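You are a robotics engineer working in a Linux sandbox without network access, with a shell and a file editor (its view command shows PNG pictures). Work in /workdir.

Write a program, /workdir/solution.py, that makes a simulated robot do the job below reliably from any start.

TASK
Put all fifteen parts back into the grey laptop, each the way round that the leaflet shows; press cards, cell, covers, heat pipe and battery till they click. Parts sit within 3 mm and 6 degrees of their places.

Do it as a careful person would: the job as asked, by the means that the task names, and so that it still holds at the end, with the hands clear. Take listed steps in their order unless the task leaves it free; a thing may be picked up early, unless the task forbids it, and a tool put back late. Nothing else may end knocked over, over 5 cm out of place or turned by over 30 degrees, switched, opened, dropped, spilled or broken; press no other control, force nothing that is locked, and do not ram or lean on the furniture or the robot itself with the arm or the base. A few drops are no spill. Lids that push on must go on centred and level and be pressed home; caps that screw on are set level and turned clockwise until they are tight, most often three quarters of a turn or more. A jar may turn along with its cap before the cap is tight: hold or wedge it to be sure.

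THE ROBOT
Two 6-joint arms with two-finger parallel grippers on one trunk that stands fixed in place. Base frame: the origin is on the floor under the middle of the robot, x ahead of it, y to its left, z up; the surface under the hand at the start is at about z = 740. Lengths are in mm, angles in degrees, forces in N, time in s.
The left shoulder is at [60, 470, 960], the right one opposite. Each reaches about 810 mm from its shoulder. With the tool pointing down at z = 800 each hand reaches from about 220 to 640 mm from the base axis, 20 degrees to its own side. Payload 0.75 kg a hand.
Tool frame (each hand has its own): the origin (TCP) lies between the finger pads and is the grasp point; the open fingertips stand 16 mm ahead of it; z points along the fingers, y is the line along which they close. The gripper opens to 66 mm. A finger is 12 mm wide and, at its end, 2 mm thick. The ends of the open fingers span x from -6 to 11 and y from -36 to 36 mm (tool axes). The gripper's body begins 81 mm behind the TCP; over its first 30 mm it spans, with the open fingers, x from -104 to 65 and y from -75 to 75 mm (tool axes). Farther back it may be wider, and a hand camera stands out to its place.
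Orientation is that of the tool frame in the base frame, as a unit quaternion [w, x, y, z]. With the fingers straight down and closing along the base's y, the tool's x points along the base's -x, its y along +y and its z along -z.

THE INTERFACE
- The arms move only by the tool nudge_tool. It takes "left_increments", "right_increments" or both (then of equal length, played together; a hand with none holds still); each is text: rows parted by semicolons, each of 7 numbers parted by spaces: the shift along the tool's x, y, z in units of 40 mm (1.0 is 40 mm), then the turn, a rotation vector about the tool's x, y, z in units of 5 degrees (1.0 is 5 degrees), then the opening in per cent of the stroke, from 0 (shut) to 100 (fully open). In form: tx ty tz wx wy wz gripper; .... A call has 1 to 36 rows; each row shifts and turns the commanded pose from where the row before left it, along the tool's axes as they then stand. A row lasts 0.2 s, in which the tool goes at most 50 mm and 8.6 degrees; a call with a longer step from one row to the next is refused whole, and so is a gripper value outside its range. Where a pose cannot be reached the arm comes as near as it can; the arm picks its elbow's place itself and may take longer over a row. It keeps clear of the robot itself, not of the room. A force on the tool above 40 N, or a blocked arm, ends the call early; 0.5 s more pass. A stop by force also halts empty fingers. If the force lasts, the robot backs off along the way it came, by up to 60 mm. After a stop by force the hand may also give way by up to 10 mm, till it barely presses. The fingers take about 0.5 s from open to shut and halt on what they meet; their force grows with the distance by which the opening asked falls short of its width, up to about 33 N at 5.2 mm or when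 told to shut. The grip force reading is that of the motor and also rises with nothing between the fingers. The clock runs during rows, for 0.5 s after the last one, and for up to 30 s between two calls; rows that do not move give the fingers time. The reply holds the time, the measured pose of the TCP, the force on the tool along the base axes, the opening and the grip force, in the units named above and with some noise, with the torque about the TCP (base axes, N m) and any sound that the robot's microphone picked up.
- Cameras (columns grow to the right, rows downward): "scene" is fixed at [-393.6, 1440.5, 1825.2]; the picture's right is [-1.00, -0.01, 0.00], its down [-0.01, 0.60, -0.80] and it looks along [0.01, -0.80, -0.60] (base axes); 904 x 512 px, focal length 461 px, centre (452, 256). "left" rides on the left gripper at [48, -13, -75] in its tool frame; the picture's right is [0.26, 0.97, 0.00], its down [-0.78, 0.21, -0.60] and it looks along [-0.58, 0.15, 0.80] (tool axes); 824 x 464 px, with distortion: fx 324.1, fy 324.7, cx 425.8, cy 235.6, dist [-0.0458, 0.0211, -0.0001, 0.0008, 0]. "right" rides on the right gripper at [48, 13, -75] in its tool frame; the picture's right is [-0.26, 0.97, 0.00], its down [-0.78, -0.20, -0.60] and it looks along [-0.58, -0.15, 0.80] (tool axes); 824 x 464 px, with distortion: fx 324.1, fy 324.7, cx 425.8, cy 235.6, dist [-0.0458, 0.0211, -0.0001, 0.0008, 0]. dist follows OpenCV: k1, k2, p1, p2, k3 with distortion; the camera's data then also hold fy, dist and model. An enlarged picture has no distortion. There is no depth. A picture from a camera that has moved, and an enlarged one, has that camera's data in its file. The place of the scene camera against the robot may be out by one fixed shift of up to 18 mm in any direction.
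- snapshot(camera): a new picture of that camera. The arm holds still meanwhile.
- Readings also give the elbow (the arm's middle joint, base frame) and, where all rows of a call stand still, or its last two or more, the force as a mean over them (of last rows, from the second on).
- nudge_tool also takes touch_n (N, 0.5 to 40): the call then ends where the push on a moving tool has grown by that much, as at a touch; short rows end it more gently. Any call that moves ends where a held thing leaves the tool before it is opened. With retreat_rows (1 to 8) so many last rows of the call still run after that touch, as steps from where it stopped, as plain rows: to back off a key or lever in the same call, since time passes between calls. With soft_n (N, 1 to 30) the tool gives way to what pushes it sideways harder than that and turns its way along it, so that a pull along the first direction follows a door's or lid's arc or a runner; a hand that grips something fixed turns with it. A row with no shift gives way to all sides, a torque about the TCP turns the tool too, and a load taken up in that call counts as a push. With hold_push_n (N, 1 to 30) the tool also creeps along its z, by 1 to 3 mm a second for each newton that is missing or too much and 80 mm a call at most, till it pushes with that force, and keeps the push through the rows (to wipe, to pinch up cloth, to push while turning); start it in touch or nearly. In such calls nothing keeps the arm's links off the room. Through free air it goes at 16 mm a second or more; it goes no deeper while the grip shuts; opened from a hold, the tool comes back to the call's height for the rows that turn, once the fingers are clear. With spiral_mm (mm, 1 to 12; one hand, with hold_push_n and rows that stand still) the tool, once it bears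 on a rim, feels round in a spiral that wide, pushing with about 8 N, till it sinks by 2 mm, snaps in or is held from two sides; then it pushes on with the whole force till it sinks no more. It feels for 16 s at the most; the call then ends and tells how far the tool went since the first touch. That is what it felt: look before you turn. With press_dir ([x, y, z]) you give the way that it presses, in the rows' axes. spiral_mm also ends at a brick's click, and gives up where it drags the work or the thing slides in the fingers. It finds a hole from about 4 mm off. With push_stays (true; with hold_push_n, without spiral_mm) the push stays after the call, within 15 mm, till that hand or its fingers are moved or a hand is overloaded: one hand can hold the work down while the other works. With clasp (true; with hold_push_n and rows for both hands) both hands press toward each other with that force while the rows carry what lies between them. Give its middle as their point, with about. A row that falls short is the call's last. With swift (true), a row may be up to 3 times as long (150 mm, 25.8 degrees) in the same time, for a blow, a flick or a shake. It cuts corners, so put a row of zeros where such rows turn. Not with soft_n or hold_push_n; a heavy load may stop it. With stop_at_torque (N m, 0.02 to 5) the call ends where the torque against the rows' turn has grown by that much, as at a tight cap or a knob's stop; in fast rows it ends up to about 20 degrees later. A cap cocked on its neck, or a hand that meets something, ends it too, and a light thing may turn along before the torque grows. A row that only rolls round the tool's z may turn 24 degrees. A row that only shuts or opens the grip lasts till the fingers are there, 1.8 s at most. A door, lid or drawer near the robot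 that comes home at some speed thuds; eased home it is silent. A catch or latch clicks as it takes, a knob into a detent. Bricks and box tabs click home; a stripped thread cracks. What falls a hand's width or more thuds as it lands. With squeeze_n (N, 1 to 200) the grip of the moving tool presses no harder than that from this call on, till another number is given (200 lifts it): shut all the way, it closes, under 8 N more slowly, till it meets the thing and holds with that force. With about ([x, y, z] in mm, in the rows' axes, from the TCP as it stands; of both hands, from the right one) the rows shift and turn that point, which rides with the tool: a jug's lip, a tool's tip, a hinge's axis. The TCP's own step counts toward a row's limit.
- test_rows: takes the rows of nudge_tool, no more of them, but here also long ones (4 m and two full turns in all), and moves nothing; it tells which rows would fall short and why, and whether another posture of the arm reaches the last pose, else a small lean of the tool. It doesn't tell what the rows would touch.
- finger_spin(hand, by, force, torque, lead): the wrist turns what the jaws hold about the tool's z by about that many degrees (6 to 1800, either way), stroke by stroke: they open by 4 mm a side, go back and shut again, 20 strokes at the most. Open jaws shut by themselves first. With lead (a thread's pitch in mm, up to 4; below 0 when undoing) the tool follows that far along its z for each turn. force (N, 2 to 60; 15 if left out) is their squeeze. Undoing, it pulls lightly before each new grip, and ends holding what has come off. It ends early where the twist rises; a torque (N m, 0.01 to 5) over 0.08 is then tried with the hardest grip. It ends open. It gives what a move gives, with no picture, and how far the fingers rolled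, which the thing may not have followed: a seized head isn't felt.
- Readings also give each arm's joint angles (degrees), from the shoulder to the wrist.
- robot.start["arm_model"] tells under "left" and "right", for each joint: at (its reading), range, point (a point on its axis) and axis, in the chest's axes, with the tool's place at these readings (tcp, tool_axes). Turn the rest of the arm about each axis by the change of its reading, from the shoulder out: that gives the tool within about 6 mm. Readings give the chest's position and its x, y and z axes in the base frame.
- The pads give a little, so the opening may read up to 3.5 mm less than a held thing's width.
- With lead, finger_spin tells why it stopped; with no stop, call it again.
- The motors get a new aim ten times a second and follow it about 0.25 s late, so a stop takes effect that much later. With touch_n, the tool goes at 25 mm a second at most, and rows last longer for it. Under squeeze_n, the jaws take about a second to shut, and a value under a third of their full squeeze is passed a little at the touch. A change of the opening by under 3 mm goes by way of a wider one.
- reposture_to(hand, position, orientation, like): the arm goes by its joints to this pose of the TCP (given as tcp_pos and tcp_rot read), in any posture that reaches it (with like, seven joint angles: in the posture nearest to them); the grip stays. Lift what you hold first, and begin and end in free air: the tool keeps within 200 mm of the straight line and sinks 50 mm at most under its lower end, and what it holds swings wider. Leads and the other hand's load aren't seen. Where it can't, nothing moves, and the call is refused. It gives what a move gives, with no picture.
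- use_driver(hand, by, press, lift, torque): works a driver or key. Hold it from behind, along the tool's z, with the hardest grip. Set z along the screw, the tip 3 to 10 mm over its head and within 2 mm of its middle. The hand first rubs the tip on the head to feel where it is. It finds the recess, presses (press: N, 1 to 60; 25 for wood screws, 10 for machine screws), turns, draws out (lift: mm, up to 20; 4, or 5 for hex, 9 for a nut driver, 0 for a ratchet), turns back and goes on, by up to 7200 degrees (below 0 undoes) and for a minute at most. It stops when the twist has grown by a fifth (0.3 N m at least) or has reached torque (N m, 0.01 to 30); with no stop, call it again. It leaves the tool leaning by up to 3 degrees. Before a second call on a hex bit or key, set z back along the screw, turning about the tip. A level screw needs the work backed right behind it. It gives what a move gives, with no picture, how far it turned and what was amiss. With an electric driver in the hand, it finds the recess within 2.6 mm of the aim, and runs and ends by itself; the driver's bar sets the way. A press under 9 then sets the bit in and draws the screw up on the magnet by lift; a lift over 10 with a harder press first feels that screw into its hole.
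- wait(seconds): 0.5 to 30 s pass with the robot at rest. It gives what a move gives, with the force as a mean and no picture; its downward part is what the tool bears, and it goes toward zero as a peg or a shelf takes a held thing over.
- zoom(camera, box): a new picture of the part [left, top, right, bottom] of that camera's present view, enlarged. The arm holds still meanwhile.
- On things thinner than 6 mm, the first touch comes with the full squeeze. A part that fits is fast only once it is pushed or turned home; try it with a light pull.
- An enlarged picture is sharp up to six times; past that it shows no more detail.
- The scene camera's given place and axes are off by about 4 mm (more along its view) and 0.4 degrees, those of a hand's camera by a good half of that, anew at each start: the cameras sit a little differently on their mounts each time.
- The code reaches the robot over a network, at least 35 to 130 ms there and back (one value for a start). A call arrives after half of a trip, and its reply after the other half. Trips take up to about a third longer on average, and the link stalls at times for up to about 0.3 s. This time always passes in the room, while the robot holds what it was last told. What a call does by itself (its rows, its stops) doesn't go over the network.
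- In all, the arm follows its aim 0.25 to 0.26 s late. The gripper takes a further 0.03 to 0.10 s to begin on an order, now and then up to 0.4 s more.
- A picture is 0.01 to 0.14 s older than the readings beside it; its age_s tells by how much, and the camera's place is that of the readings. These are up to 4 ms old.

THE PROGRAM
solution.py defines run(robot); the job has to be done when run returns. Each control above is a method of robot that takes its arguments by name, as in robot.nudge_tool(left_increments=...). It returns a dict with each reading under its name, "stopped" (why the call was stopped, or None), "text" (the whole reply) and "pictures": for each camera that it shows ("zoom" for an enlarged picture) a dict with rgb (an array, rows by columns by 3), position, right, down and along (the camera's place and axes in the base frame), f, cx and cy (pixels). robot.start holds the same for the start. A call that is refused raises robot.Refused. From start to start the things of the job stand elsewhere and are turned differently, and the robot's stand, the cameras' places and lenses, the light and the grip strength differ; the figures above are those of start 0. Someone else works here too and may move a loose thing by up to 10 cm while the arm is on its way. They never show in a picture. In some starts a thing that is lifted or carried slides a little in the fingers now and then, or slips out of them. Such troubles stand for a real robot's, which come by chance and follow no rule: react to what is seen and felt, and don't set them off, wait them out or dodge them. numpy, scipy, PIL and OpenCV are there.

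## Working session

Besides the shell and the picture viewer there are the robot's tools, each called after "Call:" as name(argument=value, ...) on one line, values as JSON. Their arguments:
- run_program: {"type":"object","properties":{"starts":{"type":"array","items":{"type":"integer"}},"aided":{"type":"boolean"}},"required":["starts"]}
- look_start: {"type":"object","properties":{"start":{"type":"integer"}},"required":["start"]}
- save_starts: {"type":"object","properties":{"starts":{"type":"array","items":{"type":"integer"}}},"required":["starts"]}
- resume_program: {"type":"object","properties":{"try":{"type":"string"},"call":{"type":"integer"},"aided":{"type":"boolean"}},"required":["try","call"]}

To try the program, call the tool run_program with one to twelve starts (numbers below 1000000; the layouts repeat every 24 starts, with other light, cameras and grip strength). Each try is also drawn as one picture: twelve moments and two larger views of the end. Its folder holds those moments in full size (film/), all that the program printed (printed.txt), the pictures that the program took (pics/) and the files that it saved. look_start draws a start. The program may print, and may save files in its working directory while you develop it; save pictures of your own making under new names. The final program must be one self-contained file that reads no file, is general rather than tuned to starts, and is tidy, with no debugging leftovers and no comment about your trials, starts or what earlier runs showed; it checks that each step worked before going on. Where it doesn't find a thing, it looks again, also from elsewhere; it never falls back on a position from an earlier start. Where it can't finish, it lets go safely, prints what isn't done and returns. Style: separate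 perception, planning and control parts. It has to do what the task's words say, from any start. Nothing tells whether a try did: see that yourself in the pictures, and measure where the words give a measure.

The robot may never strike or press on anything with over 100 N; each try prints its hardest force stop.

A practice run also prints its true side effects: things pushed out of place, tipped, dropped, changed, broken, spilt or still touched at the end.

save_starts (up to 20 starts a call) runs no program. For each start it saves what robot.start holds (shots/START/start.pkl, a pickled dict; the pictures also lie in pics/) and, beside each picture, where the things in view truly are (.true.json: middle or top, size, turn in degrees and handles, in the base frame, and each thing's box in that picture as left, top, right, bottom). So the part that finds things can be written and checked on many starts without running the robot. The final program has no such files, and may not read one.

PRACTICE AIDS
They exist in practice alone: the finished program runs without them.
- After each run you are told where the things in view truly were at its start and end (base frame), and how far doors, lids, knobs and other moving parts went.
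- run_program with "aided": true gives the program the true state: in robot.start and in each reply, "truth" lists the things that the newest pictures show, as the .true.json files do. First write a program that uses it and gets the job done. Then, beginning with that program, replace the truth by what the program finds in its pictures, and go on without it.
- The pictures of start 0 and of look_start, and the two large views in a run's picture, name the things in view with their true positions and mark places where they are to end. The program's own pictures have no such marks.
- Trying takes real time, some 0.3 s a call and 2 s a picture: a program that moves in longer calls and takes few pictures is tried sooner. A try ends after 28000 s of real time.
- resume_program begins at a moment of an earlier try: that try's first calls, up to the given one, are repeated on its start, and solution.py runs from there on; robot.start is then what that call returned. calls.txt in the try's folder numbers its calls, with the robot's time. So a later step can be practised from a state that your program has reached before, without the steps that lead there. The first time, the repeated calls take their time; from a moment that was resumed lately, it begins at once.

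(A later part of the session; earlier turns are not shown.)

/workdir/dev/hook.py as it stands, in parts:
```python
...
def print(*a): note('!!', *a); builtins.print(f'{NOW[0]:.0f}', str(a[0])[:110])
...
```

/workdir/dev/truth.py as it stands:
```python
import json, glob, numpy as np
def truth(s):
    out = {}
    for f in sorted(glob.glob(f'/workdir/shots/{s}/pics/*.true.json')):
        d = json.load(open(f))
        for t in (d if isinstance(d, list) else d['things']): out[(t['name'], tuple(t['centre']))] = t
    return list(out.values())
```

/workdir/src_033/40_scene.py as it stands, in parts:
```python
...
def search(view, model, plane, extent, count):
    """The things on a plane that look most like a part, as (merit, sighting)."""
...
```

```bash
cd /workdir; grep -l "pop" runs/*/notes.txt 2>/dev/null | head -30; grep -h "pop" runs/*/notes.txt | cut -c1-200 | head -30; cat dev/at.py dev/pick.py dev/hidden.py
```

```text
runs/014_start13/notes.txt
runs/014_start18/notes.txt
runs/014_start22/notes.txt
runs/014_start23/notes.txt
runs/014_start3/notes.txt
runs/014_start5/notes.txt
runs/014_start6/notes.txt
runs/014_start8/notes.txt
runs/016_start22/notes.txt
runs/018_start48/notes.txt
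runs/018_start51/notes.txt
runs/018_start52/notes.txt
runs/018_start61/notes.txt
runs/018_start62/notes.txt
runs/019_start58/notes.txt
runs/019_start59/notes.txt
runs/019_start63/notes.txt
runs/020_start76/notes.txt
runs/020_start85/notes.txt
runs/021_start72/notes.txt
runs/021_start87/notes.txt
runs/021_start89/notes.txt
runs/021_start94/notes.txt
runs/024_start102/notes.txt
runs/024_start105/notes.txt
runs/024_start118/notes.txt
runs/024_start99/notes.txt
runs/025_start108/notes.txt
runs/025_start110/notes.txt
runs/025_start113/notes.txt
 531.5 #300     heard pop stopped None nudge_tool
 422.8 #280     heard pop stopped None nudge_tool
 586.3 #432     heard pop stopped None nudge_tool
 675.2 #452     heard pop stopped None nudge_tool
 497.9 #328     heard pop stopped None nudge_tool
 589.7 #368     heard pop stopped None nudge_tool
 746.0 #490     heard pop stopped None nudge_tool
 458.3 #317     heard pop stopped None nudge_tool
 529.9 #345     heard pop stopped None nudge_tool
 314.3 #208     heard pop stopped None nudge_tool
 530.1 #380     heard pop stopped None nudge_tool
 509.5 #357     heard pop stopped None nudge_tool
 571.4 #365     heard pop stopped None nudge_tool
 576.7 #370     heard pop stopped None nudge_tool
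 421.9 #260     heard pop stopped None nudge_tool
 638.3 #427     heard pop stopped None nudge_tool
 663.2 #477     heard pop stopped None nudge_tool
 463.1 #354     heard pop stopped None nudge_tool
 502.1 #331     heard pop stopped None nudge_tool
 624.4 #381     heard pop stopped None nudge_tool
 642.4 #450     heard pop stopped None nudge_tool
 395.1 #292     heard pop stopped None nudge_tool
 661.6 #456     heard pop stopped None nudge_tool
 511.8 #320     heard pop stopped None nudge_tool
 438.2 #243     heard pop stopped None nudge_tool
 487.6 #282     heard pop stopped None nudge_tool
 611.2 #369     heard pop stopped None nudge_tool
 789.1 #500     heard pop stopped None nudge_tool
 485.9 #348     heard pop stopped None nudge_tool
 535.1 #330     heard pop stopped None nudge_tool
"""usage: at.py RUN_startN x y z half_mm [first last] -> /tmp/a.png: crops round a place in all pictures that show it"""
import sys, glob, json, cv2, numpy as np
run = sys.argv[1]; P0 = np.array(sys.argv[2:5], float); half = float(sys.argv[5]); lo, hi = map(int, sys.argv[6:8]) if len(sys.argv) > 6 else (0, 9999)
most = int(sys.argv[8]) if len(sys.argv) > 8 else 24; size = 210 if most > 12 else 315
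tiles = []
for f in sorted(glob.glob(f'/workdir/runs/{run}/pics/*zoom.json'), key=lambda f: int(f.split('/')[-1].split('_')[0])):
    n = int(f.split('/')[-1].split('_')[0]); c = json.load(open(f)); P = P0 - c['position']; d = P @ c['along']
    if not lo <= n <= hi or d < 30: continue
    u = c['f'] * (P @ c['right']) / d + c['cx']; v = c['f'] * (P @ c['down']) / d + c['cy']
    if not (10 < u < 814 and 10 < v < 454): continue
    im = cv2.imread(f[:-4] + 'png'); r = half * c['f'] / d; s = size / 2 / r
    t = cv2.warpAffine(im, np.array([[s, 0, size / 2 - s * u], [0, s, size / 2 - s * v]]), (size, size), flags=cv2.INTER_CUBIC)
    if t[size // 4:-size // 4, size // 4:-size // 4].std() < 14: continue
    t = (255 * (t / 255) ** 0.7).astype('u1'); cv2.putText(t, f'{n} d{d:.0f}', (3, 15), 0, 0.5, (0, 255, 255), 2); tiles.append((n, t))
print([n for n, _ in tiles])
tiles = [tiles[k][1] for k in np.unique(np.linspace(0, len(tiles) - 1, most).round().astype(int))]; cols = 1260 // size
while len(tiles) % cols: tiles.append(0 * tiles[0])
cv2.imwrite('/tmp/a.png', np.vstack([np.hstack(tiles[k:k + cols]) for k in range(0, len(tiles), cols)]))
"pick.py RUN_startN x y z half n1 n2 ... -> /tmp/a.png: large crops of these pictures round a place"
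import sys, json, cv2, numpy as np
run = sys.argv[1]; P0 = np.array(sys.argv[2:5], float); half = float(sys.argv[5]); size = 420; tiles = []
for n in sys.argv[6:]:
    f = f'/workdir/runs/{run}/pics/{int(n):03d}_zoom.json'; c = json.load(open(f)); P = P0 - c['position']; d = P @ c['along']
    u = c['f'] * (P @ c['right']) / d + c['cx']; v = c['f'] * (P @ c['down']) / d + c['cy']; s = size / 2 / (half * c['f'] / d)
    t = cv2.warpAffine(cv2.imread(f[:-4] + 'png'), np.array([[s, 0, size / 2 - s * u], [0, s, size / 2 - s * v]]), (size, size), flags=cv2.INTER_CUBIC)
    cv2.putText(t, n, (3, 15), 0, 0.5, (0, 255, 255), 2); tiles.append(t)
while len(tiles) % 3: tiles.append(0 * tiles[0])
cv2.imwrite('/tmp/a.png', np.vstack([np.hstack(tiles[k:k + 3]) for k in range(0, len(tiles), 3)]))
"""usage: hidden.py RUN start:shieldX,shieldY ...  -> /tmp/a.png: top-down crops of the last picture that shows both memory modules"""
import sys, glob, json, cv2, numpy as np
run = sys.argv[1]; tiles = []
def ortho(f, cx, cy, hx, hy, z, s):
    c = json.load(open(f)); im = cv2.imread(f[:-4] + 'png')
    ys, xs = np.meshgrid(cy - np.arange(-hy, hy, 1 / s), cx - np.arange(-hx, hx, 1 / s))
    P = np.dstack([xs, ys, np.full(xs.shape, z)]) - c['position']
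    d = np.maximum(P @ c['along'], 1); u = c['f'] * (P @ c['right']) / d + c['cx']; v = c['f'] * (P @ c['down']) / d + c['cy']
    return cv2.remap(im, u.astype('f4'), v.astype('f4'), cv2.INTER_LINEAR)
for a in sys.argv[2:]:
    s, xy = a.split(':'); x, y = map(float, xy.split(','))
    fs = sorted(glob.glob(f'/workdir/runs/{run}_start{s}/pics/*zoom.json'), key=lambda f: int(f.split('/')[-1].split('_')[0]))
    scored = []
    for f in fs[::-1]:
        o = ortho(f, x, y, 30, 90, 756, 0.5).astype(float)
        g = (o[..., 1] > 1.25 * o[..., 2] + 4) & (o[..., 1] > 1.1 * o[..., 0])
        scored.append((min(g[:, :45].mean(), g[:, 45:].mean()), f))
    scored = scored[:int(len(scored) * 0.6)]; top = max(v for v, _ in scored); best = next(f for v, f in scored if v > 0.75 * top)
    t = ortho(best, x, y, 42, 105, 756, 2) if best else np.zeros((168, 420, 3), 'u1')
    cv2.putText(t, f"{s} #{best.split('/')[-1].split('_')[0] if best else '-'}/{fs[-1].split('/')[-1].split('_')[0]}", (3, 15), 0, 0.5, (0, 255, 255), 2); tiles.append(t)
while len(tiles) % 3: tiles.append(0 * tiles[0])
cv2.imwrite('/tmp/a.png', np.vstack([np.hstack(tiles[k:k + 3]) for k in range(0, len(tiles), 3)]))
```

```bash
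cd /workdir; for r in 024_start102 025_start108 025_start110; do echo "--- $r"; grep -n -B8 -A10 "heard pop" runs/$r/notes.txt | cut -c1-170 | head -24; done; grep -h "heard" runs/0[23]*/notes.txt | sed 's/.*heard //; s/ stopped.*//' | sort | uniq -c
```

```text
--- 024_start102
312- 472.8 #335     off [1.33 1.81 6.65] [-0.39 -0.23 -0.09]
313- 472.8 #335     creep 0 [-0.1  0.3 -0.6 -0.1 -0.9  0.1] -> [-0.1  0.3 -0.6 -0.1 -0.9  0.1] 0.3
314- 474.2 #337     inhand 110 0.90 250 [-0.02  0.01 -0.  ] [-0.36 -0.07  0.01] at [435.9 177.7 758.1] tilt 1.1
315- 474.2 #337     laptop 110 0.78 743 [ 0.09 -0.05  0.05] [ 0.01 -0.36  0.  ] z 750.4
316- 474.2 #337     off [1.84 2.11 6.48] [-0.72 -0.51  0.04]
317- 483.4 #346     creep 8 [ -4.    3.9 -11.2   0.8  -0.1  -0.1] -> [-0.3 -0.5 -1.6  1.1  1.2 -0.2] 1.0
318- 484.5 #347     heard snap stopped None nudge_tool
319- 484.5 #347   landed [-0.29 -0.32  0.41] [ 1.01 -1.13 -0.15] latched
320: 485.9 #348     heard pop stopped None nudge_tool
321- 487.5 #350     sight 111 0.87 369 [-0.39  0.04  0.3 ] [ 0.02 -0.09 -0.04] at [433.5 179.6 752. ] tilt 0.4
322- 487.5 #350     laptop 111 0.78 864 [-0.13 -0.06  0.01] [-0.04 -0.4   0.  ] z 750.4
323- 487.5 #350   LIES drive card [-0.12 -0.07  0.35] [ 0.07 -0.04 -0.15] 
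324- 492.0 #353     creep 1 [-1.4  2.5 -1.9  0.5  0.4  0.3] -> [-1.2  0.2 -0.5 -0.1  0.5  0.3] 1.3
325- 493.2 #354     heard snap stopped None nudge_tool
326- 494.2 #355     lean 0 [-102.74  -14.64    7.28] [-6.0, 3.0, 5.5]
327- 497.3 #358     sight 112 0.85 361 [ 0.18 -0.09  0.04] [ 0.28 -0.09 -0.14] at [433.7 179.5 752. ] tilt 0.6
328- 497.3 #358     laptop 112 0.77 1148 [ 0.15 -0.21  0.81] [-0.25 -0.74  0.  ] z 751.2
329- 497.3 #358   LIES drive card [-0.13  0.13 -0.21] [ 0.49  0.25 -0.19] latched
330- 497.3 #358 == done 10
--- 025_start108
168- 305.6 #196     laptop 67 0.69 1238 [-1.71 -0.55  0.62] [-0.34 -0.37 -0.  ] z 750.0
169- 305.6 #196   land at [-39.3   28.7    1.95] 0 standoff 1.8
170- 307.5 #198     inhand 68 0.94 385 [0.04 0.01 0.11] [0.1  0.14 0.02] at [520.6 116.5 760.7] tilt 0.8
171- 307.5 #198     laptop 68 0.63 1004 [-0.14 -0.02  0.16] [-0.13 -0.39 -0.  ] z 750.1
172- 307.5 #198     off [1.96 2.58 8.96] [ 0.77 -0.09  0.13]
173- 309.8 #200     creep 2 [-1.2  1.1 -2.4 -0.1  0.4 -0.1] -> [ 0.2 -0.   0.9 -0.2  0.4 -0.1] 0.3
174- 311.0 #201     heard snap stopped None nudge_tool
175- 311.0 #201   landed [-0.13 -0.26  0.33] [0.5  0.13 0.13] latched
176: 313.2 #202     heard pop stopped None nudge_tool
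177- 314.8 #204     sight 69 0.96 495 [0.13 0.18 0.02] [-0.31  0.59  0.13] at [518.2 118.6 751.8] tilt 0.5
178- 314.8 #204     laptop 69 0.68 1235 [0.37 0.03 0.04] [-0.24 -0.34 -0.  ] z 750.2
179- 314.8 #204   LIES memory module [-0.11 -0.2  -0.01] [-0.2   0.53  0.06] 
180- 321.9 #209     creep 3 [-1.7  3.1 -3.   0.8  0.3  0.1] -> [ 0.3 -0.8  0.8 -0.1  0.3  0.2] 0.9
181- 323.1 #210     heard snap stopped None nudge_tool
182- 324.0 #211     lean 0 [-37.56  28.65   6.37] [-14.3, 10.2, 5.5]
183- 327.2 #214     sight 70 0.96 493 [-0.15 -0.34 -0.33] [-0.11 -0.27  0.08] at [518.  118.3 751.4] tilt 0.6
184- 327.2 #214     laptop 70 0.76 1990 [-0.15 -0.17 -0.46] [-0.09 -0.34 -0.  ] z 749.7
185- 327.2 #214   LIES memory module [0.17 0.02 0.06] [-0.27 -0.27  0.07] latched
186- 327.2 #214 == done 5
--- 025_start110
223- 432.5 #267 PICK memory module [547. -76. 754.] right cost 2.3 pitch 27 spin 0 width 30 at [7. 0. 1.]
224- 435.0 #269     sight 80 0.97 488 [ 0.17  0.15 -0.77] [-0.16  0.01  0.02] at [547.1 -76.3 752.9] tilt 1.4
225- 435.0 #269     sight 80 0.31 487 [-3.71  0.96  4.65] [ 0.29 -0.4   0.15] at [543.3 -75.5 758.3] tilt 1.4
226- 435.0 #269     laptop 80 0.72 1874 [0.14 0.28 0.16] [-0.12  0.29  0.  ] z 750.7
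227- 437.5 #271     sight 81 0.95 492 [ 0.11  0.06 -0.02] [0.22 0.37 0.08] at [547.2 -76.2 752.9] tilt 1.1
228- 437.5 #271     creep 0 [ 0.3  0.1  3.6  0.6 -0.4 -0.3] -> [ 0.3  0.1  3.6  0.6 -0.4 -0.3] 1.0
229- 439.0 #273     sight 82 0.93 492 [-0.07 -0.27  0.27] [ 0.21  0.12 -0.1 ] at [547.2 -76.5 753.2] tilt 0.9
230- 440.3 #274     creep 1 [-0.4 -1.2 -1.1  0.1 -0.1 -0.2] -> [ 1.4 -0.4  0.   0.4 -0.5 -0.1] 1.4
231: 443.3 #276     heard pop stopped None nudge_tool
232- 443.3 #277     inhand 83 0.93 429 [-0.12  0.58 -0.51] [ 0.38  0.7  -0.21] at [546.1 -76.9 776.5] tilt 1.0
233- 443.3 #277   held gap 29.0 tip in part [[11.2, 0.1, -0.4], [2.2, 0.1, 4.0]] turn [-0.4  1.   0. ]
234- 445.1 #279     inhand 84 0.94 428 [-0.01  0.03 -0.12] [ 0.26 -0.11  0.02] at [550.  -74.9 793.2] tilt 1.6
235- 445.1 #279     laptop 84 0.69 1508 [-1.3  -0.75  0.02] [-0.12  0.18  0.  ] z 750.7
236- 445.1 #279   land at [39.3  28.7   1.95] 0 standoff 0.6
237- 447.0 #281     inhand 85 0.92 431 [ 0.03 -0.05  0.23] [ 0.12  0.   -0.04] at [545.9 -76.5 754.5] tilt 0.4
238- 447.0 #281     laptop 85 0.57 1053 [ 0.02 -0.29  0.67] [-0.32  0.29  0.  ] z 751.4
239- 447.0 #281     off [-0.89  0.3   1.53] [ 0.29  0.08 -0.22]
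240- 455.8 #289     creep 8 [ 1.  -0.1  4.5  0.1 -0.1  0.2] -> [ 0.2 -0.8 -0.7  2.1 -0.6  0.1] 0.9
241- 457.0 #291     inhand 86 0.93 432 [0.   0.   0.06] [-0.05  0.12 -0.02] at [545.9 -76.2 756.4] tilt 1.9
--
406- 739.3 #460     laptop 135 0.67 984 [ 0.73 -0.44  0.15] [-0.82 -0.42 -0.  ] z 750.8
407- 739.3 #460   land at [ 0.  28.7  0. ] 0 standoff -2.0
408- 741.3 #462     inhand 136 0.99 593 [0.   0.01 0.01] [ 0.03 -0.   -0.  ] at [547.2 -38.3 758.7] tilt 0.2
409- 741.3 #462     laptop 136 0.65 894 [-0.34 -0.08  0.3 ] [-0.81 -0.4  -0.  ] z 751.1
     72 None
     37 pop
    853 snap
      2 thud
```

```bash
cd /workdir; cat > /tmp/ov.py <<'E'
import glob,re,math,numpy as np
H={'memory module':(35,15),'port board':(22,15),'wireless card':(15,11),'clock cell':(0,0),'drive card':(40,11),'shield':(80,20),'heat spreader':(33,11),'heat pipe':(22,18),'battery':(98,28),'fan':(27,27),'speaker':(12,31),'touchpad':(48,27)}
rows={}
for f in sorted(glob.glob('runs/0[123]*/notes.txt')):
    if int(f[5:8])<19: continue
    cur=[]
    for l in open(f):
        if '== bay' in l: cur=[]; name=re.search(r'== bay \d+ (.*) state',l).group(1)
        elif 'LIES' in l:
            m=re.search(r'LIES (.*?) \[(.*?)\] \[(.*?)\] ?(\w*)',l); e=np.array(m.group(2).split(),float); r=np.array(m.group(3).split(),float)
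            if m.group(1) not in H: continue
            hx,hy=H[m.group(1)]; y=abs(math.radians(r[2]))
            cur.append(f"{max(abs(e[0])+y*hy,abs(e[1])+y*hx):.1f}{'L' if m.group(4) else ''}(z{e[2]:.1f},t{math.hypot(*r[:2]):.0f})")
        elif 'lean 6' in l: cur.append('P')
        elif 'PICK' in l: cur.append('|')
        elif '== done' in l or '== FAILED' in l: rows.setdefault(name,[]).append((f[5:-10],' '.join(cur)))
for n in ('memory module','drive card','wireless card','port board','heat spreader','shield','heat pipe','battery','clock cell'):
    r=[x for x in rows[n] if 'P' in x[1]]
    print('##',n,len(rows[n]),'pressed',len(r))
    for a,b in r:
        m=re.search(r'([\d.]+)\([^)]*\) P',b)
        if m and float(m.group(1))>1.2: print('  ',a,b[:150])
E
python /tmp/ov.py
```

```text
## memory module 195 pressed 81
   024_start101 | 2.5(z2.1,t0) P 1.6L(z-1.0,t2)
   027_start63 | 2.9(z2.2,t1) P 1.7L(z-1.1,t1)
## drive card 98 pressed 38
   026_start55 | 2.3(z5.0,t7) P 2.0L(z-3.5,t2)
## wireless card 97 pressed 34
## port board 103 pressed 41
   025_start111 | 1.4(z5.2,t14) P 9.3(z-3.8,t11) | 0.2(z2.3,t1) 0.2L(z-1.1,t0)
## heat spreader 97 pressed 39
## shield 96 pressed 31
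   019_start64 | 2.0(z4.8,t1) P 2.0L(z-3.7,t1)
   019_start68 | 2.4(z5.6,t1) P 2.5L(z-4.5,t1)
   025_start142 | 2.1(z4.7,t1) P 2.0L(z-3.8,t1)
   026_start55 | 1.3(z2.8,t1) P 1.0(z-0.5,t1) P 2.1(z-0.9,t1) | 0.4L(z1.2,t0)
## heat pipe 109 pressed 82
## battery 98 pressed 35
   019_start64 | 1.9(z4.7,t1) P 1.2(z-1.5,t0) P 0.1(z0.0,t0) |
   020_start73 | 3.0(z2.9,t1) P 0.8(z-0.9,t1) | 0.4(z1.1,t0) P 0.3L(z-1.3,t0)
   021_start80 | 2.0(z2.0,t1) P 2.6L(z-2.7,t1)
   028_start61 | 2.5(z7.5,t1) P 1.1(z-0.5,t0) P 0.5(z-0.7,t1) | 0.1(z1.4,t0) P 0.4L(z-1.2,t0)
## clock cell 100 pressed 61
   026_start48 | 1.3(z3.8,t0) P 0.5(z0.8,t0) P 0.1(z0.0,t0) | 0.1(z0.4,t0) P 0.2L(z-1.5,t0)
```

```bash
cd /workdir; export OMP_NUM_THREADS=1; grep -vn "nudge_tool\|zoom" runs/033_start160/calls.txt | head; python dev/at.py 033_start160 275 344 752 150 0 9999 24
```

```text
972:972 1365.5 s reposture_to
1032:1032 1487.5 s reposture_to
[6, 38, 41, 329, 336, 859, 861, 867, 872, 968, 970, 972, 974, 978, 1023, 1025, 1030, 1032, 1034, 1039, 1084, 1086, 1092, 1094, 1096, 1100, 1145, 1147, 1149, 1159, 1161, 1163, 1167, 1674, 1676, 1678, 1681, 1688]
```

View /tmp/a.png

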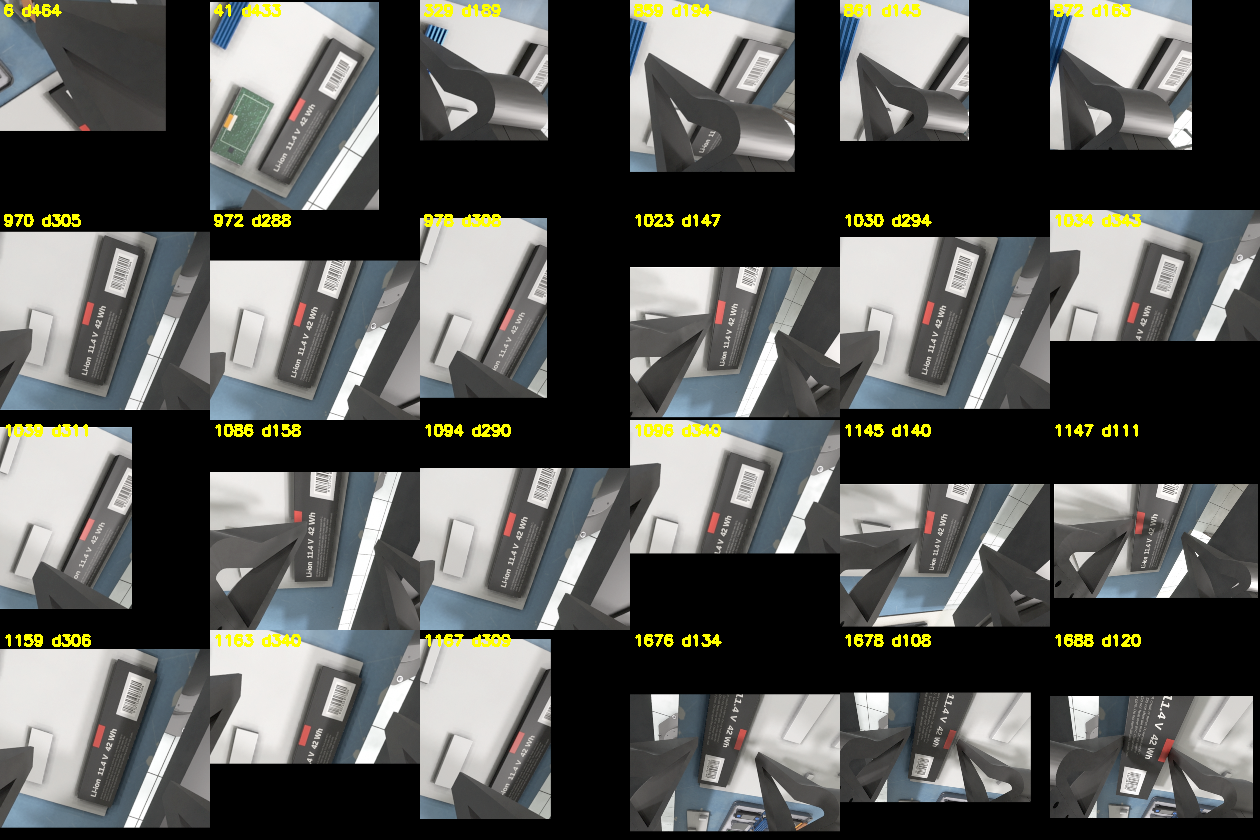

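```bash
cd /workdir; cat src/40_scene.py; cat src/50_plan.py
```

```text
# ---------------------------------------------------------------- perception: the scene

TABLE, BOARD, LAPTOP_LEVEL, PEDESTAL = 740.0, 745.0, 751.3, 752.0
SIDEWAYS, BEFORE, BEHIND = 590, 255, 370    # how far from the laptop's middle a part of it may lie
TRUSTED = 0.55            # the share of its edges from which a thing counts as seen
UNMISTAKABLE = 0.78       # the merit from which a part is believed to lie face down or on another
LEANING = 5.0             # the tilt from which a part counts as leaning on something
LEAFLET_HALF, LEAFLET_RISE, LEAFLET_LEAN = 213.0, 257.0, 153.0


@dataclass(eq=False)
class Part:
    model: Model
    pose: np.ndarray
    inspected: bool = False    # whether it was tried in its bay as it lies now


def backing(model, sighting):
    """How well the edges in a picture bear out a sighting; not at all if too little of the part is in view."""
    return sighting.support * (sighting.length > 0.45 * min(sum(model.size[:2]), 150) and tilt_of(sighting.pose) < 50)


def trusted(model, sighting):
    if backing(model, sighting) < TRUSTED:
        raise Trouble(f'the {model.name} is not where it should be')
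    return sighting.pose


def merit(view, model, sighting):
    """How well a sighting matches the model in shape and colour: a true one comes to 0.5 or more."""
    return backing(model, sighting) - colour_error(view, model.prisms, sighting.pose)


def twin_turns(model):
    """The turns after which a part's outline looks the same though the part does not."""
    return np.arange(0, model.period or 1, 360 if model is HEAT_PIPE else 90 if model.size[0] == model.size[1] else 180)


def fit_part(view, model, guess, spread, reach):
    """Like fit; a pattern on the part can hold a fit some steps off, so the next steps are tried as well."""
    best = fit(view, model.prisms, guess, spread, reach)
    for way in (-1, 1) if model.repeat and best.support > 0.5 else ():
        step = shift(*np.multiply(way, model.repeat))
        while backing(model, other := fit(view, model.prisms, best.pose @ step, spread, 1.5)) > best.support + 0.015:
            best = other
    return best


def search(view, model, plane, extent, count):
    """The things on a plane that look most like a part, as (merit, sighting)."""
    turns, reach = twin_turns(model), float(np.clip(model.radius / 5, 4, 18))
    spread, found = (7, 7, 4, 3, 3, 5) if model.period else (3, 3, 3, 1, 1, 1), []
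    for guess in candidates(view, model, plane, extent, model.period / len(turns) / 2, count):
        sightings = [fit_part(view, model, guess @ turn(z=angle), spread, reach) for angle in turns]
        sightings += [fit_part(view, model, rough.pose, (4, 4, 4, 5, 5, 2), 5)
                      for rough in sightings if model.period and 0.45 < rough.support < 0.85]
        found.append(max(((merit(view, model, s), s) for s in sightings), key=lambda pair: pair[0]))
    return found


def sight(view, model, guess, doubt):
    """Measure a part that lies within about doubt (mm) of the guess and is seldom tilted from it."""
    def near(start, within):
        swing = min(5.0, 1 + np.degrees(within / model.radius))
        steady = fit_part(view, model, start, (within, within, min(within, 3), 0.7, 0.7, swing), 2.5 * within)
        if not model.period or steady.support > 0.93:
            return steady
        tilted = fit_part(view, model, steady.pose, (2, 2, 3, 5, 5, swing), 5)
        return tilted if backing(model, tilted) > backing(model, steady) + 0.06 else steady

    best = near(guess, doubt)
    if backing(model, best) < 0.8 and doubt > 2:
        others = [near(start, 2.5) for start in candidates(view, model, guess, (4 * doubt, 4 * doubt), 15, 2)]
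        best = max([best] + others, key=lambda sighting: backing(model, sighting) + 0.05 * (sighting is best))
    return best


def sight_held(view, model, held):
    """Measure a part in the hand, where it can only have slid and swung between the pads."""
    closing, best = np.abs(held[1, :3]), Sighting(view.tool @ held)
    for slide, swing in ((1.5, 2.0), (6.0, 10.0)):
        spread = (np.r_[slide - (slide - 0.7) * closing, 1.2 + swing * closing] if model.period
                  else (slide, 0.5, 1, 1, 1, 1))
        seen = fit_part(view, model, view.tool @ held, spread, 3 * slide)
        if backing(model, seen) > backing(model, best) + 0.1:
            best = seen
        if backing(model, best) > 0.8:
            break
    return best


def right_face(view, model, lying):
    """Whether a picture allows that a part lies with this face up: its front is marked and its back is blank."""
    excess = markings(view, model.prisms[0], lying) - model.blank
    return len(model.faces) == 1 or not (excess > 0 if model.upright else excess < 0)


def identify(view, model, guess):
    """The model and pose of a part near the guess, whichever way round and up it lies."""
    for face in model.faces:
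        sightings = [sight(view, face, guess @ turn(z=angle), 5) for angle in twin_turns(face)]
        value, best = max(((merit(view, face, s), s) for s in sightings), key=lambda pair: pair[0])
        if value > (0.7 if face.upright and face.period else 0.5) and right_face(view, face, best.pose):
            return face, best.pose
    raise Trouble(f'the {model.name} is no longer where it was')


def overlap(a, b):
    """Whether the middle of either part lies within the other."""
    return any((np.abs(apply(inv(one.pose), other.pose[:3, 3])[:2]) < np.array(one.model.size[:2]) / 2).all()
               for one, other in ((a, b), (b, a)))


def find_laptop(view, around, prisms=LAPTOP.prisms, extent=(200, 200), swing=25, covers=()):
    model = Model('laptop', LAPTOP.size, prisms)
    guesses = candidates(view, model, around, extent, swing, 3) or [around]
    return max((fit(view, prisms, guess, (20, 20, 20, 5, 5, 5), 10, covers) for guess in guesses),
               key=lambda sighting: sighting.support)


def find_leaflet(views, world_laptop):
    """The pose of the middle of the leaflet's lower edge: a pale sheet that leans back behind the laptop."""
    across, up = np.linspace(-LEAFLET_HALF, LEAFLET_HALF, 20), np.linspace(20, 120, 8)
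    slope = np.array([0, LEAFLET_LEAN, LEAFLET_RISE]) / math.hypot(LEAFLET_LEAN, LEAFLET_RISE)
    inside = [[x, 0, 0] + 8 * slope for x in across]
    outside = [[x, -12, 0] for x in across]
    for way, height in itertools.product((-1, 1), up):
        inside.append([way * (LEAFLET_HALF - 8), 0, 0] + height * slope)
        outside.append([way * (LEAFLET_HALF + 12), 0, 0] + height * slope)
    feet = np.array([[x, y, TABLE - LAPTOP_LEVEL] for x in range(-160, 161, 5) for y in range(150, 281, 5)])
    scores = np.zeros(len(feet))
    for view in views:
        least, most = view.image.min(2), view.image.max(2)
        pale = np.where(view.hidden, np.nan, least / (most + 5) * np.minimum(least / 110, 1)).astype(np.float32)
        a, b = (sample(pale, view.pixels(world_laptop, feet[:, None] + points), beyond=(np.nan,))
                for points in (inside, outside))
        scores += np.nansum(a - b, axis=1)
    return world_laptop @ shift(*feet[cv2.blur(scores.reshape(65, -1), (3, 3)).argmax()])


def find_boards(views, world_laptop):
    """The boards beside the laptop, as far as the pictures show them."""
    for model, aside in zip(BOARDS, (-340, 340)):
        around = world_laptop @ shift(aside, -30, TABLE - LAPTOP_LEVEL)
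        sightings = [fit(view, model.prisms, guess, (8, 8, 2, 0.5, 0.5, 3), 12)
                     for view in views for guess in candidates(view, model, around, (90, 90), 25, 1)]
        best = max(sightings + [Sighting(around)], key=lambda sighting: sighting.support * sighting.length ** 0.25)
        if best.support > 0.7:
            yield Part(model, shift(*best.pose[:2, 3], TABLE) @ turn(z=yaw_of(best.pose)))


class Scene:
    """What is known of the laptop, the parts in it and the parts that are still loose."""

    def __init__(self, laptop):
        self.laptop = laptop
        self.first_place = self.level
        self.leaflet = self.level @ shift(0, 175, TABLE - LAPTOP_LEVEL)
        self.loose, self.seated = [], {}    # seated: for each filled bay, the part's pose in the laptop's frame
        self.doubted = []                   # finds that could not be picked up
        self.stands = []                    # the thin parts as they lay at first, each on a little stand
        self.boards = []

    def surroundings(self):
        """The corners of the blocks to keep clear of behind the laptop: its neighbours, and the leaflet in steps."""
        steps = [block(-LEAFLET_HALF - 6, LEAFLET_HALF + 6, share * LEAFLET_LEAN - 6, 200,
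                       0, (share + 0.03) * LEAFLET_RISE, WHITE) for share in np.arange(0, 1, 0.03)]
        return ([apply(self.first_place, prism.corners()) for prism in NEIGHBOURS]
                + [apply(self.leaflet, step.corners()) for step in steps])

    @property
    def level(self):
        """The laptop's pose on the level table; the measured one carries the errors of the arm that saw it."""
        return shift(*self.laptop[:2, 3], LAPTOP_LEVEL) @ turn(z=yaw_of(self.laptop))

    def settled(self, measured, least_tilt=LEANING):
        """A part's measured pose as it counts for planning."""
        if self.in_laptop(measured[:3, 3]):
            return self.level @ inv(self.laptop) @ measured
        lying = measured if tilt_of(measured) > least_tilt else levelled(measured)
        return pose([*measured[:2, 3], np.clip(measured[2, 3] + 2, TABLE, PEDESTAL)], lying[:3, :3])

    def laptop_prisms(self):
        return LAPTOP.prisms + [prism.moved(lying) for bay, lying in self.seated.items() for prism in bay.model.prisms]

    def parts(self, kind):
        """The parts of a kind whose places are known, seated or loose."""
        seated = [Part(bay.model, self.laptop @ lying) for bay, lying in self.seated.items()]
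        return [part for part in seated + self.loose if part.model.kind is kind]

    def missing(self, kind):
        return sum(bay.model is kind for bay in BAYS) - len(self.parts(kind))

    def wanted(self):
        """The kinds of part that are missing."""
        return [model for model in dict.fromkeys(bay.model for bay in BAYS) if self.missing(model) > 0]

    def in_laptop(self, position):
        return (np.abs(apply(inv(self.laptop), position)[:2]) < np.array(LAPTOP.size[:2]) / 2).all()

    def covers(self):
        return [(part.model, part.pose) for part in self.loose if self.in_laptop(part.pose[:3, 3])]

    def track_laptop(self, view, covers):
        """Measure the laptop anew in a close picture."""
        seen = fit(view, self.laptop_prisms(), self.level, (3, 3, 2, 0.5, 0.5, 0.8), 9, covers + self.covers())
        unmoved = norm(seen.pose[:3, 3] - self.laptop[:3, 3]) < 3
        if seen.support < (0.75 * TRUSTED if unmoved else TRUSTED) or seen.length < 60:
            raise Trouble('the laptop is not where it should be')
        self.laptop = seen.pose

    def decoy(self, part):
        """Whether a find is a thing that only looks like the part: a fan's hub, a bare stand or an empty bay."""
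        hubs = [fan.pose for fan in self.parts(FAN) if part.model.kind is CELL]
        bays = [self.laptop @ bay.seat for bay in BAYS if bay.model is part.model.upright]
        return (any(norm((place - part.pose)[:2, 3]) < 13 for place in hubs + bays)
                or any(overlap(part, first) for first in self.stands if part.model.upright is WIRELESS))

    def credit(self, part):
        """What a part's place adds to the merit of its sighting; what is off the table or in the leaflet is none."""
        u, v, _ = apply(inv(self.first_place), part.pose[:3, 3])
        across, beyond, _ = apply(inv(self.leaflet), part.pose[:3, 3])
        remote = abs(u) > SIDEWAYS or not -BEFORE < v < BEHIND
        if remote or self.decoy(part) or (abs(across) < LEAFLET_HALF and beyond > 15):
            return -1.0
        return -0.07 * sum(other.model is part.model and overlap(part, other) for other in self.doubted)

    def finds(self, view, model):
        """What may be a part in a wide picture, as (merit, length of its edges, part)."""
        eye, ahead = view.camera[:3, 3], view.camera[:3, :3] @ np.linalg.inv(view.lens) @ [412, 230, 1]
        middle = eye + ahead * (BOARD - eye[2]) / ahead[2]
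        plane = shift(*middle[:2], BOARD + 2) @ turn(z=np.degrees(np.arctan2(view.camera[1, 0], view.camera[0, 0])))
        reach = np.minimum(norm(middle - eye) / view.lens[0, 0] * np.array([412, 260]), 450)
        for value, seen in search(view, model, plane, reach, 2 + 2 * self.missing(model.kind)):
            shown = seen.length / (2 * sum(model.size[:2]))
            if (shown > 0.84 and right_face(view, model, seen.pose)) if model.upright else shown > 0.45:
                part = Part(model, self.settled(seen.pose, 12))
                yield value + self.credit(part), seen.length, part

    def discover(self, views, kinds, last_resort=False):
        """Add the missing parts of these kinds that the pictures show.

        As a last resort also those that the pictures only suggest, and those that lie face down or on another part.
        """
        models = [face for kind in kinds for face in kind.faces] if last_resort else kinds
        finds = [find for view, model in itertools.product(views, models) for find in self.finds(view, model)]
        for value, _, part in sorted(finds, key=lambda find: -find[0] * find[1] ** 0.25):
            model = part.model
            least = UNMISTAKABLE if model.upright else (0.58 if model.period else 0.66) - 0.17 * last_resort
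            rivals = self.parts(model.kind) + ([] if last_resort and value > UNMISTAKABLE else self.loose)
            if value > least and self.missing(model.kind) > 0 and not any(overlap(part, other) for other in rivals):
                self.loose.append(part)

# ---------------------------------------------------------------- planning: postures and paths

PLATFORM_FRONT, PLATFORM_TOP, BASE_RADIUS = 174.0, 855.0, 100.0    # the robot's own body, with the room it keeps
# Points on the gripper's body, the block opposite its camera, the camera and the wrist, in the tool's frame.
GRIPPER = np.array([[x, y, z] for xs, ys, zs in (
    ((-35, -2, 30), np.linspace(-75, 75, 11), (-81, -111)), ((-104, -85, -60), (-24, -8, 8, 24), (-81, -125)),
    ((50, 70), np.linspace(-38, 38, 6), (-72, -125)), ((-45, 45), (-45, 45), (-200,)))
    for x in xs for y in ys for z in zs], float)
FINGER_SKIN = np.array([[x, y, 15.2 - back] for back in (0, 2, 5, 10, 20, 35) for y in (0, 1.5 + 0.38 * back)
                        for x in np.linspace(-0.9 - 0.32 * back, 9.1 + 0.21 * back, 5)])
FINGERTIP = FINGER_BLADE[[2, 0]]    # the two corners of a tip, the second on the camera's side
CARRYING_ROOM = 16.0
OVERSHOOT = 12.0    # how much higher a long move is aimed, since it may end too low
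FOLD = np.array([0, -0.5, 1, 0, -0.5, 0])    # the change of the joints that draws the hand in


def leeway(q):
    """How far each joint is from its nearer limit."""
    return np.minimum(q - LOWEST_JOINTS, HIGHEST_JOINTS - q)


def strain(side, tools):
    """What poses of the tool cost the arm; infinite where it cannot take them or those just above them."""
    room = np.minimum(leeway(inverse(side, tools)), leeway(inverse(side, shift(z=25) @ tools)))
    costs = ((1 - room / 12).clip(0) + 3 * (1 - room / 2).clip(0)).sum(-1)
    return np.where(room.min(-1) < 0, math.inf, costs)


def body_room(points):
    """How far a set of points stays from the robot's own body."""
    platform = np.maximum(points[..., 0] - PLATFORM_FRONT, points[..., 2] - PLATFORM_TOP)
    return np.minimum(platform, stretch(points) - BASE_RADIUS).min(-1)


def pose_error(tool, goal, point):
    """The shift of a point of the tool and the turn, in the base's axes, that take the tool to the goal."""
    return np.r_[apply(goal, point) - apply(tool, point), rotvec(goal @ inv(tool))]


def jacobian(side, q, point):
    tool = forward(side, q)
    return np.array([pose_error(tool, forward(side, q + 0.01 * axis), point) for axis in np.eye(6)]).T / 0.01


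def nearest_posture(side, tool, near, point):
    """The posture for a pose of the tool; at the arm's limits the tool leans so that the point still gets there."""
    q = inverse(side, tool)
    if leeway(q).min() >= 0 and abs(q[5] - near[5]) < 120:
        return q
    return least_squares(lambda q: pose_error(forward(side, q), tool, point) * [1, 1, 1, 0.2, 0.2, 0.6],
                         np.clip(near, LOWEST_JOINTS, HIGHEST_JOINTS), bounds=(LOWEST_JOINTS, HIGHEST_JOINTS)).x


def bearing(side, point):
    """The direction from an arm's shoulder to a point."""
    return math.degrees(math.atan2(point[1] - SHOULDER[side][1], point[0] - SHOULDER[side][0]))


def stretch(points):
    """How far points are from the nearer shoulder, seen from above."""
    return np.min([np.linalg.norm((points - shoulder)[..., :2], axis=-1) for shoulder in SHOULDER.values()], axis=0)


def viewpoint(side, mount, target, distance, heading):
    """A posture that shows target in the part of the picture above the fingers, from as steeply as it can."""
    upright = facing(heading, 16.0) @ shift(*-apply(mount, distance * np.array([0, -0.33, 0.94])))
    outward = bearing(side, target)
    for lean in (0, -10, 10, -20, 20, -30, -40):
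        tool = shift(*target) @ turn(z=outward) @ turn(y=lean) @ turn(z=-outward) @ upright
        q = inverse(side, tool)
        if leeway(q).min() >= 0 and stretch(apply(tool, GRIPPER)).min() > BASE_RADIUS + 10:
            return q
    return None


def spaced(side, start, end, step):
    """Joint angles from start (left out) to end, so close that the tool goes step mm at most between them."""
    for count in itertools.count(1):
        path = np.linspace(start, end, count + 1)
        tools = [forward(side, q) for q in path]
        moves = (inv(a) @ b for a, b in zip(tools, tools[1:]))
        if all(norm(move[:3, 3]) <= step and norm(rotvec(move)) <= step * 0.18 for move in moves):
            return list(path[1:])


def raised(side, q, height):
    """The posture with the hand so much higher, by the shoulder alone."""
    reach = norm(forward(side, q)[:2, 3] - SHOULDER[side][:2])
    return q - np.eye(6)[1] * np.degrees(height / reach)


class Relief:
    """The heights of everything that the hands could meet, on a millimetre grid."""
    CORNER, CELLS = np.array([0, -850]), np.array([1100, 1700])

    def __init__(self, scene, without=None):
        self.heights = np.full(self.CELLS[::-1], TABLE, np.float32)
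        self.firm = np.zeros(self.CELLS[::-1], np.uint8)    # where a part could be laid on top
        posts = LAPTOP_RIM + [post for bay in BAYS for post in bay.guides]
        shapes = [(apply(scene.level, prism.corners()), 1) for prism in scene.laptop_prisms()]
        shapes += [(apply(scene.level, post.corners()), 0) for post in posts]
        shapes += [(apply(part.pose, prism.corners()), 0) for part in scene.loose + scene.boards
                   if part is not without for prism in part.model.prisms]
        shapes += [(apply(first.pose, first.model.prisms[0].corners() * [0.7, 0.7, 0]), 0) for first in scene.stands
                   if not (without and overlap(first, without))]
        shapes += [(corners, 0) for corners in scene.surroundings()]
        for corners, firm in sorted(shapes, key=lambda shape: shape[0][:, 2].max()):
            paint(self.heights, corners[:, :2] - self.CORNER, float(corners[:, 2].max()))
            paint(self.firm, corners[:, :2] - self.CORNER, firm)
        self.near = cv2.dilate(self.heights, np.ones((3, 3)))
        self.around = np.maximum(cv2.dilate(self.heights, np.ones((17, 17))), PEDESTAL)
        self.around[:, :int(PLATFORM_FRONT - self.CORNER[0])] = PLATFORM_TOP
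        for x, y, z in SHOULDER.values():
            paint(self.around, disc(x, y, BASE_RADIUS, 0, 0, GREY).outline - self.CORNER, z + 100)

    def under(self, grid, points):
        cells = np.clip(np.round(points[..., :2]).astype(int) - self.CORNER, 0, self.CELLS - 1)
        return grid[cells[..., 1], cells[..., 0]]

    def room(self, heights, points):
        return (points[..., 2] - self.under(heights, points)).min(-1)

    def finger_room(self, tools, opening):
        return self.room(self.near, apply_each(tools, np.vstack(finger_pieces(opening, [FINGER_SKIN]))))

    def crowding(self, tools, opening, width=None):
        """What it costs to have the hand at poses and to shut it there to a width; infinite if it hits something."""
        gripper = apply_each(tools, GRIPPER)
        fingers, body = self.finger_room(tools, opening), self.room(self.around, gripper)
        costs = (0.8 - fingers).clip(0) + 6 * (-1 - fingers).clip(0) + (9 - body).clip(0) / 3
        costs += (16 - body_room(gripper)).clip(0) / 4
        if width:
            shutting = np.minimum(self.finger_room(tools, width + 1), self.finger_room(tools, (width + opening) / 2))
            costs += 8 * (np.minimum(fingers, 0.5) - shutting - 0.5).clip(0)
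        return np.where((fingers < -2.5) | (body < 3), math.inf, costs)

    def reach_costs(self, side, tools, opening, width=None):
        """Strain and crowding together, for many poses of the tool."""
        costs = strain(side, tools)
        costs[costs < math.inf] += self.crowding(tools[costs < math.inf], opening, width)
        return costs


def route(side, start, end, relief, load, step):
    """A low path between two postures that keeps the hand and its load (points in the tool's frame) clear."""
    points, plain = np.vstack([GRIPPER, load]), np.array([start] + spaced(side, start, end, step))
    arch = np.sin(np.linspace(0, np.pi, len(plain))).clip(0) ** 0.6
    options = []
    for fold in (0, 12, 25, 45, -15):
        path = np.clip(plain + fold * arch[:, None] * FOLD, LOWEST_JOINTS, HIGHEST_JOINTS)
        lifts = np.zeros(len(path))
        for k, q in enumerate(path):
            while lifts[k] < 400 and relief.room(
                    relief.around, apply(forward(side, raised(side, q, lifts[k])), points)) < CARRYING_ROOM:
                lifts[k] += 4 + lifts[k] / 10
        lifts = np.max([np.r_[lifts[1:], 0], lifts, np.r_[0, lifts[:-1]]], axis=0)
        lifts = np.minimum(np.maximum.accumulate(lifts), np.maximum.accumulate(lifts[::-1])[::-1])
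        options.append((lifts.max() + abs(fold), [raised(side, q, lift) for q, lift in zip(path, lifts)]))
        if lifts.max() < 25:
            break
    return [raised(side, q, OVERSHOOT) for q in min(options, key=lambda option: option[0])[1] + [end]]
```

```bash
cd /workdir; cat dev/seq.py; ls runs/033_start160/pics | grep zoom.png | sed 's/_.*//' | sort -n | awk '$1>940 && $1<1215' | tr '\n' ' '; cat dev/lib.py
```

```text
"seq.py RUN_startN first last [x0 y0 x1 y1] -> /tmp/a.png: the zoom pictures in that span"
import sys, glob, cv2, numpy as np
run, lo, hi = sys.argv[1], int(sys.argv[2]), int(sys.argv[3]); x0, y0, x1, y1 = map(int, sys.argv[4:8]) if len(sys.argv) > 4 else (270, 130, 585, 340)
tiles = []
for n in range(lo, hi + 1):
    for f in glob.glob(f'/workdir/runs/{run}/pics/{n:03d}_zoom.png'):
        t = cv2.imread(f)[y0:y1, x0:x1]; t = cv2.resize(t, (315, int(315 * t.shape[0] / t.shape[1])), interpolation=cv2.INTER_AREA)
        t = (255 * (t / 255) ** 0.75).astype('u1'); cv2.putText(t, str(n), (3, 15), 0, 0.5, (0, 255, 255), 2); tiles.append(t)
tiles = tiles[:20]
while len(tiles) % 4: tiles.append(0 * tiles[0])
cv2.imwrite('/tmp/a.png', np.vstack([np.hstack(tiles[k:k + 4]) for k in range(0, len(tiles), 4)]))
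951 954 962 964 968 970 972 974 976 978 980 982 984 986 988 990 992 994 996 998 1001 1003 1006 1008 1010 1012 1014 1016 1018 1020 1023 1025 1030 1032 1034 1036 1039 1041 1043 1045 1047 1049 1051 1053 1055 1057 1059 1062 1064 1066 1068 1070 1072 1074 1076 1078 1081 1084 1086 1092 1094 1096 1098 1100 1102 1104 1106 1108 1110 1112 1114 1117 1119 1121 1124 1126 1128 1130 1132 1134 1136 1138 1140 1142 1145 1147 1149 1159 1161 1163 1165 1167 1169 1171 1173 1175 1177 1179 1181 1183 1185 1187 1190 1192 1194 1196 1198 1200 1202 1204 1207 1209 1212 import glob, pickle, sys, json, time
import os
for _f in sorted(glob.glob(os.environ.get('SRC', '/workdir/src') + '/*.py')): exec(compile(open(_f).read(), _f, 'exec'))
np.set_printoptions(suppress=True, precision=2, linewidth=220)
exec(open('/workdir/dev/truth.py').read())
def save(f, im): cv2.imwrite(f, np.ascontiguousarray(np.clip(im, 0, 255).astype('u1')[..., ::-1]))
def _m(p, R): return pose(p, Rotation.from_matrix(np.array(R).T).as_matrix())
CAM = {'left': _m([47.6, -13, -75], [[0.257, 0.966, 0], [-0.775, 0.206, -0.598], [-0.578, 0.153, 0.802]]), 'right': _m([47.6, 12.6, -74.8], [[-0.257, 0.966, 0], [-0.775, -0.206, -0.598], [-0.578, -0.153, 0.802]])}
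class FakeArm:
    def __init__(s, side, offsets=None, mount=None): s.side = side; s.offsets = np.zeros(6) if offsets is None else np.array(offsets); s.mount = CAM[side] if mount is None else mount
def draw(view, items, scale=1, gain=1):
    "items: (prisms, pose[, covers])"
    im = cv2.resize(np.clip(view.image * gain, 0, 255).astype('u1'), None, fx=scale, fy=scale, interpolation=cv2.INTER_CUBIC)
    for it in items:
        e = expected_edges(view, *it)
        if len(e.points) == 0: continue
        off, found = measure_edges(view.image, e, 3.0); found = ((abs(off) < 1.7) * found).max(1) > 0.5
        for p, f in zip((e.pixels + 0.5) * scale - 0.5, found): cv2.circle(im, tuple((p * 16).astype(int)), 12, (0, 255, 0) if f else (255, 0, 255), -1, cv2.LINE_AA, 4)
    return im
def montage(f, ims, cols, scale=1):
    ims = [cv2.resize(np.clip(i, 0, 255).astype('u1'), None, fx=scale, fy=scale, interpolation=cv2.INTER_AREA) for i in ims]
    h = max(i.shape[0] for i in ims); w = max(i.shape[1] for i in ims)
    M = np.zeros(((len(ims) + cols - 1) // cols * h, cols * w, 3), np.uint8)
    for k, im in enumerate(ims): M[k // cols * h:k // cols * h + im.shape[0], k % cols * w:k % cols * w + im.shape[1]] = im
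    save(f, M)
def text(im, s, y=16): cv2.putText(im, s, (3, y), 0, 0.55, (255, 255, 0), 2); return im
def make_view(l, k=0):
    a = FakeArm(l['side'], l['offsets'], l['mount']); a.given_mount = l['given']; K = l['lens']
    v = View(dict(rgb=cv2.imdecode(l['jpg'], 1), f=K[0, 0], cx=K[0, 2] + .5, cy=K[1, 2] + .5), a, l['joints'], l['gap']); v.tag = l['tag']; v.t = l['t']; v.number = k
    return v
class Lazy:
    def __init__(s, logs): s.logs = logs
    def __len__(s): return len(s.logs)
    def __getitem__(s, k): return make_view(s.logs[k], k)
def load(run, as_logged=True):
    L = pickle.load(open(f'/workdir/runs/{run}/log.pkl', 'rb'))
    return Lazy(L['views']), None, L
def calib(views, arms):
    for a in arms.values(): calibrate_mount(a, [v for v in views if v.arm is a and v.tag in ('sweep', 'first', 'calib')])
    for v in views: v.locate()
    S = []
    for v in views:
        if v.tag in ('first', 'calib'):
            C = candidates(v, LAPTOP, shift(520, 50, 750) @ turn(z=-90), (200, 200), 25, 3)
            s = max((fit(v, LAPTOP.prisms, c, (20, 20, 20, 5, 5, 5), 10) for c in C), key=lambda s: s.support)
            S.append((v, inv(v.camera) @ s.pose)); v.support = s.support; lap = s.pose
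    lap, miss = calibrate_joints(list(arms.values()), S, shift(*lap[:2, 3], 750) @ turn(z=yaw_of(lap)))
    for v in views: v.locate()
    return lap, miss, S
NAMES = {'laptop touchpad': TOUCHPAD, 'laptop speaker': SPEAKER, 'cooling fan': FAN, 'green memory module': MEMORY, 'black drive card': DRIVE, 'white wireless card': WIRELESS, 'clock cell': CELL, 'red port board': PORT_BOARD, 'copper heat pipe': HEAT_PIPE, 'blue heat spreader': SPREADER, 'perforated shield': SHIELD, 'slim battery': BATTERY}
def true_parts(s):
    return [(NAMES[t['name']], shift(t['centre'][0], t['centre'][1], t['centre'][2] - t['size'][2] / 2) @ turn(z=t['yaw']) @ shift(y=-7 if 'pipe' in t['name'] else 0), t) for t in truth(s % 24) if t['name'] in NAMES]
```

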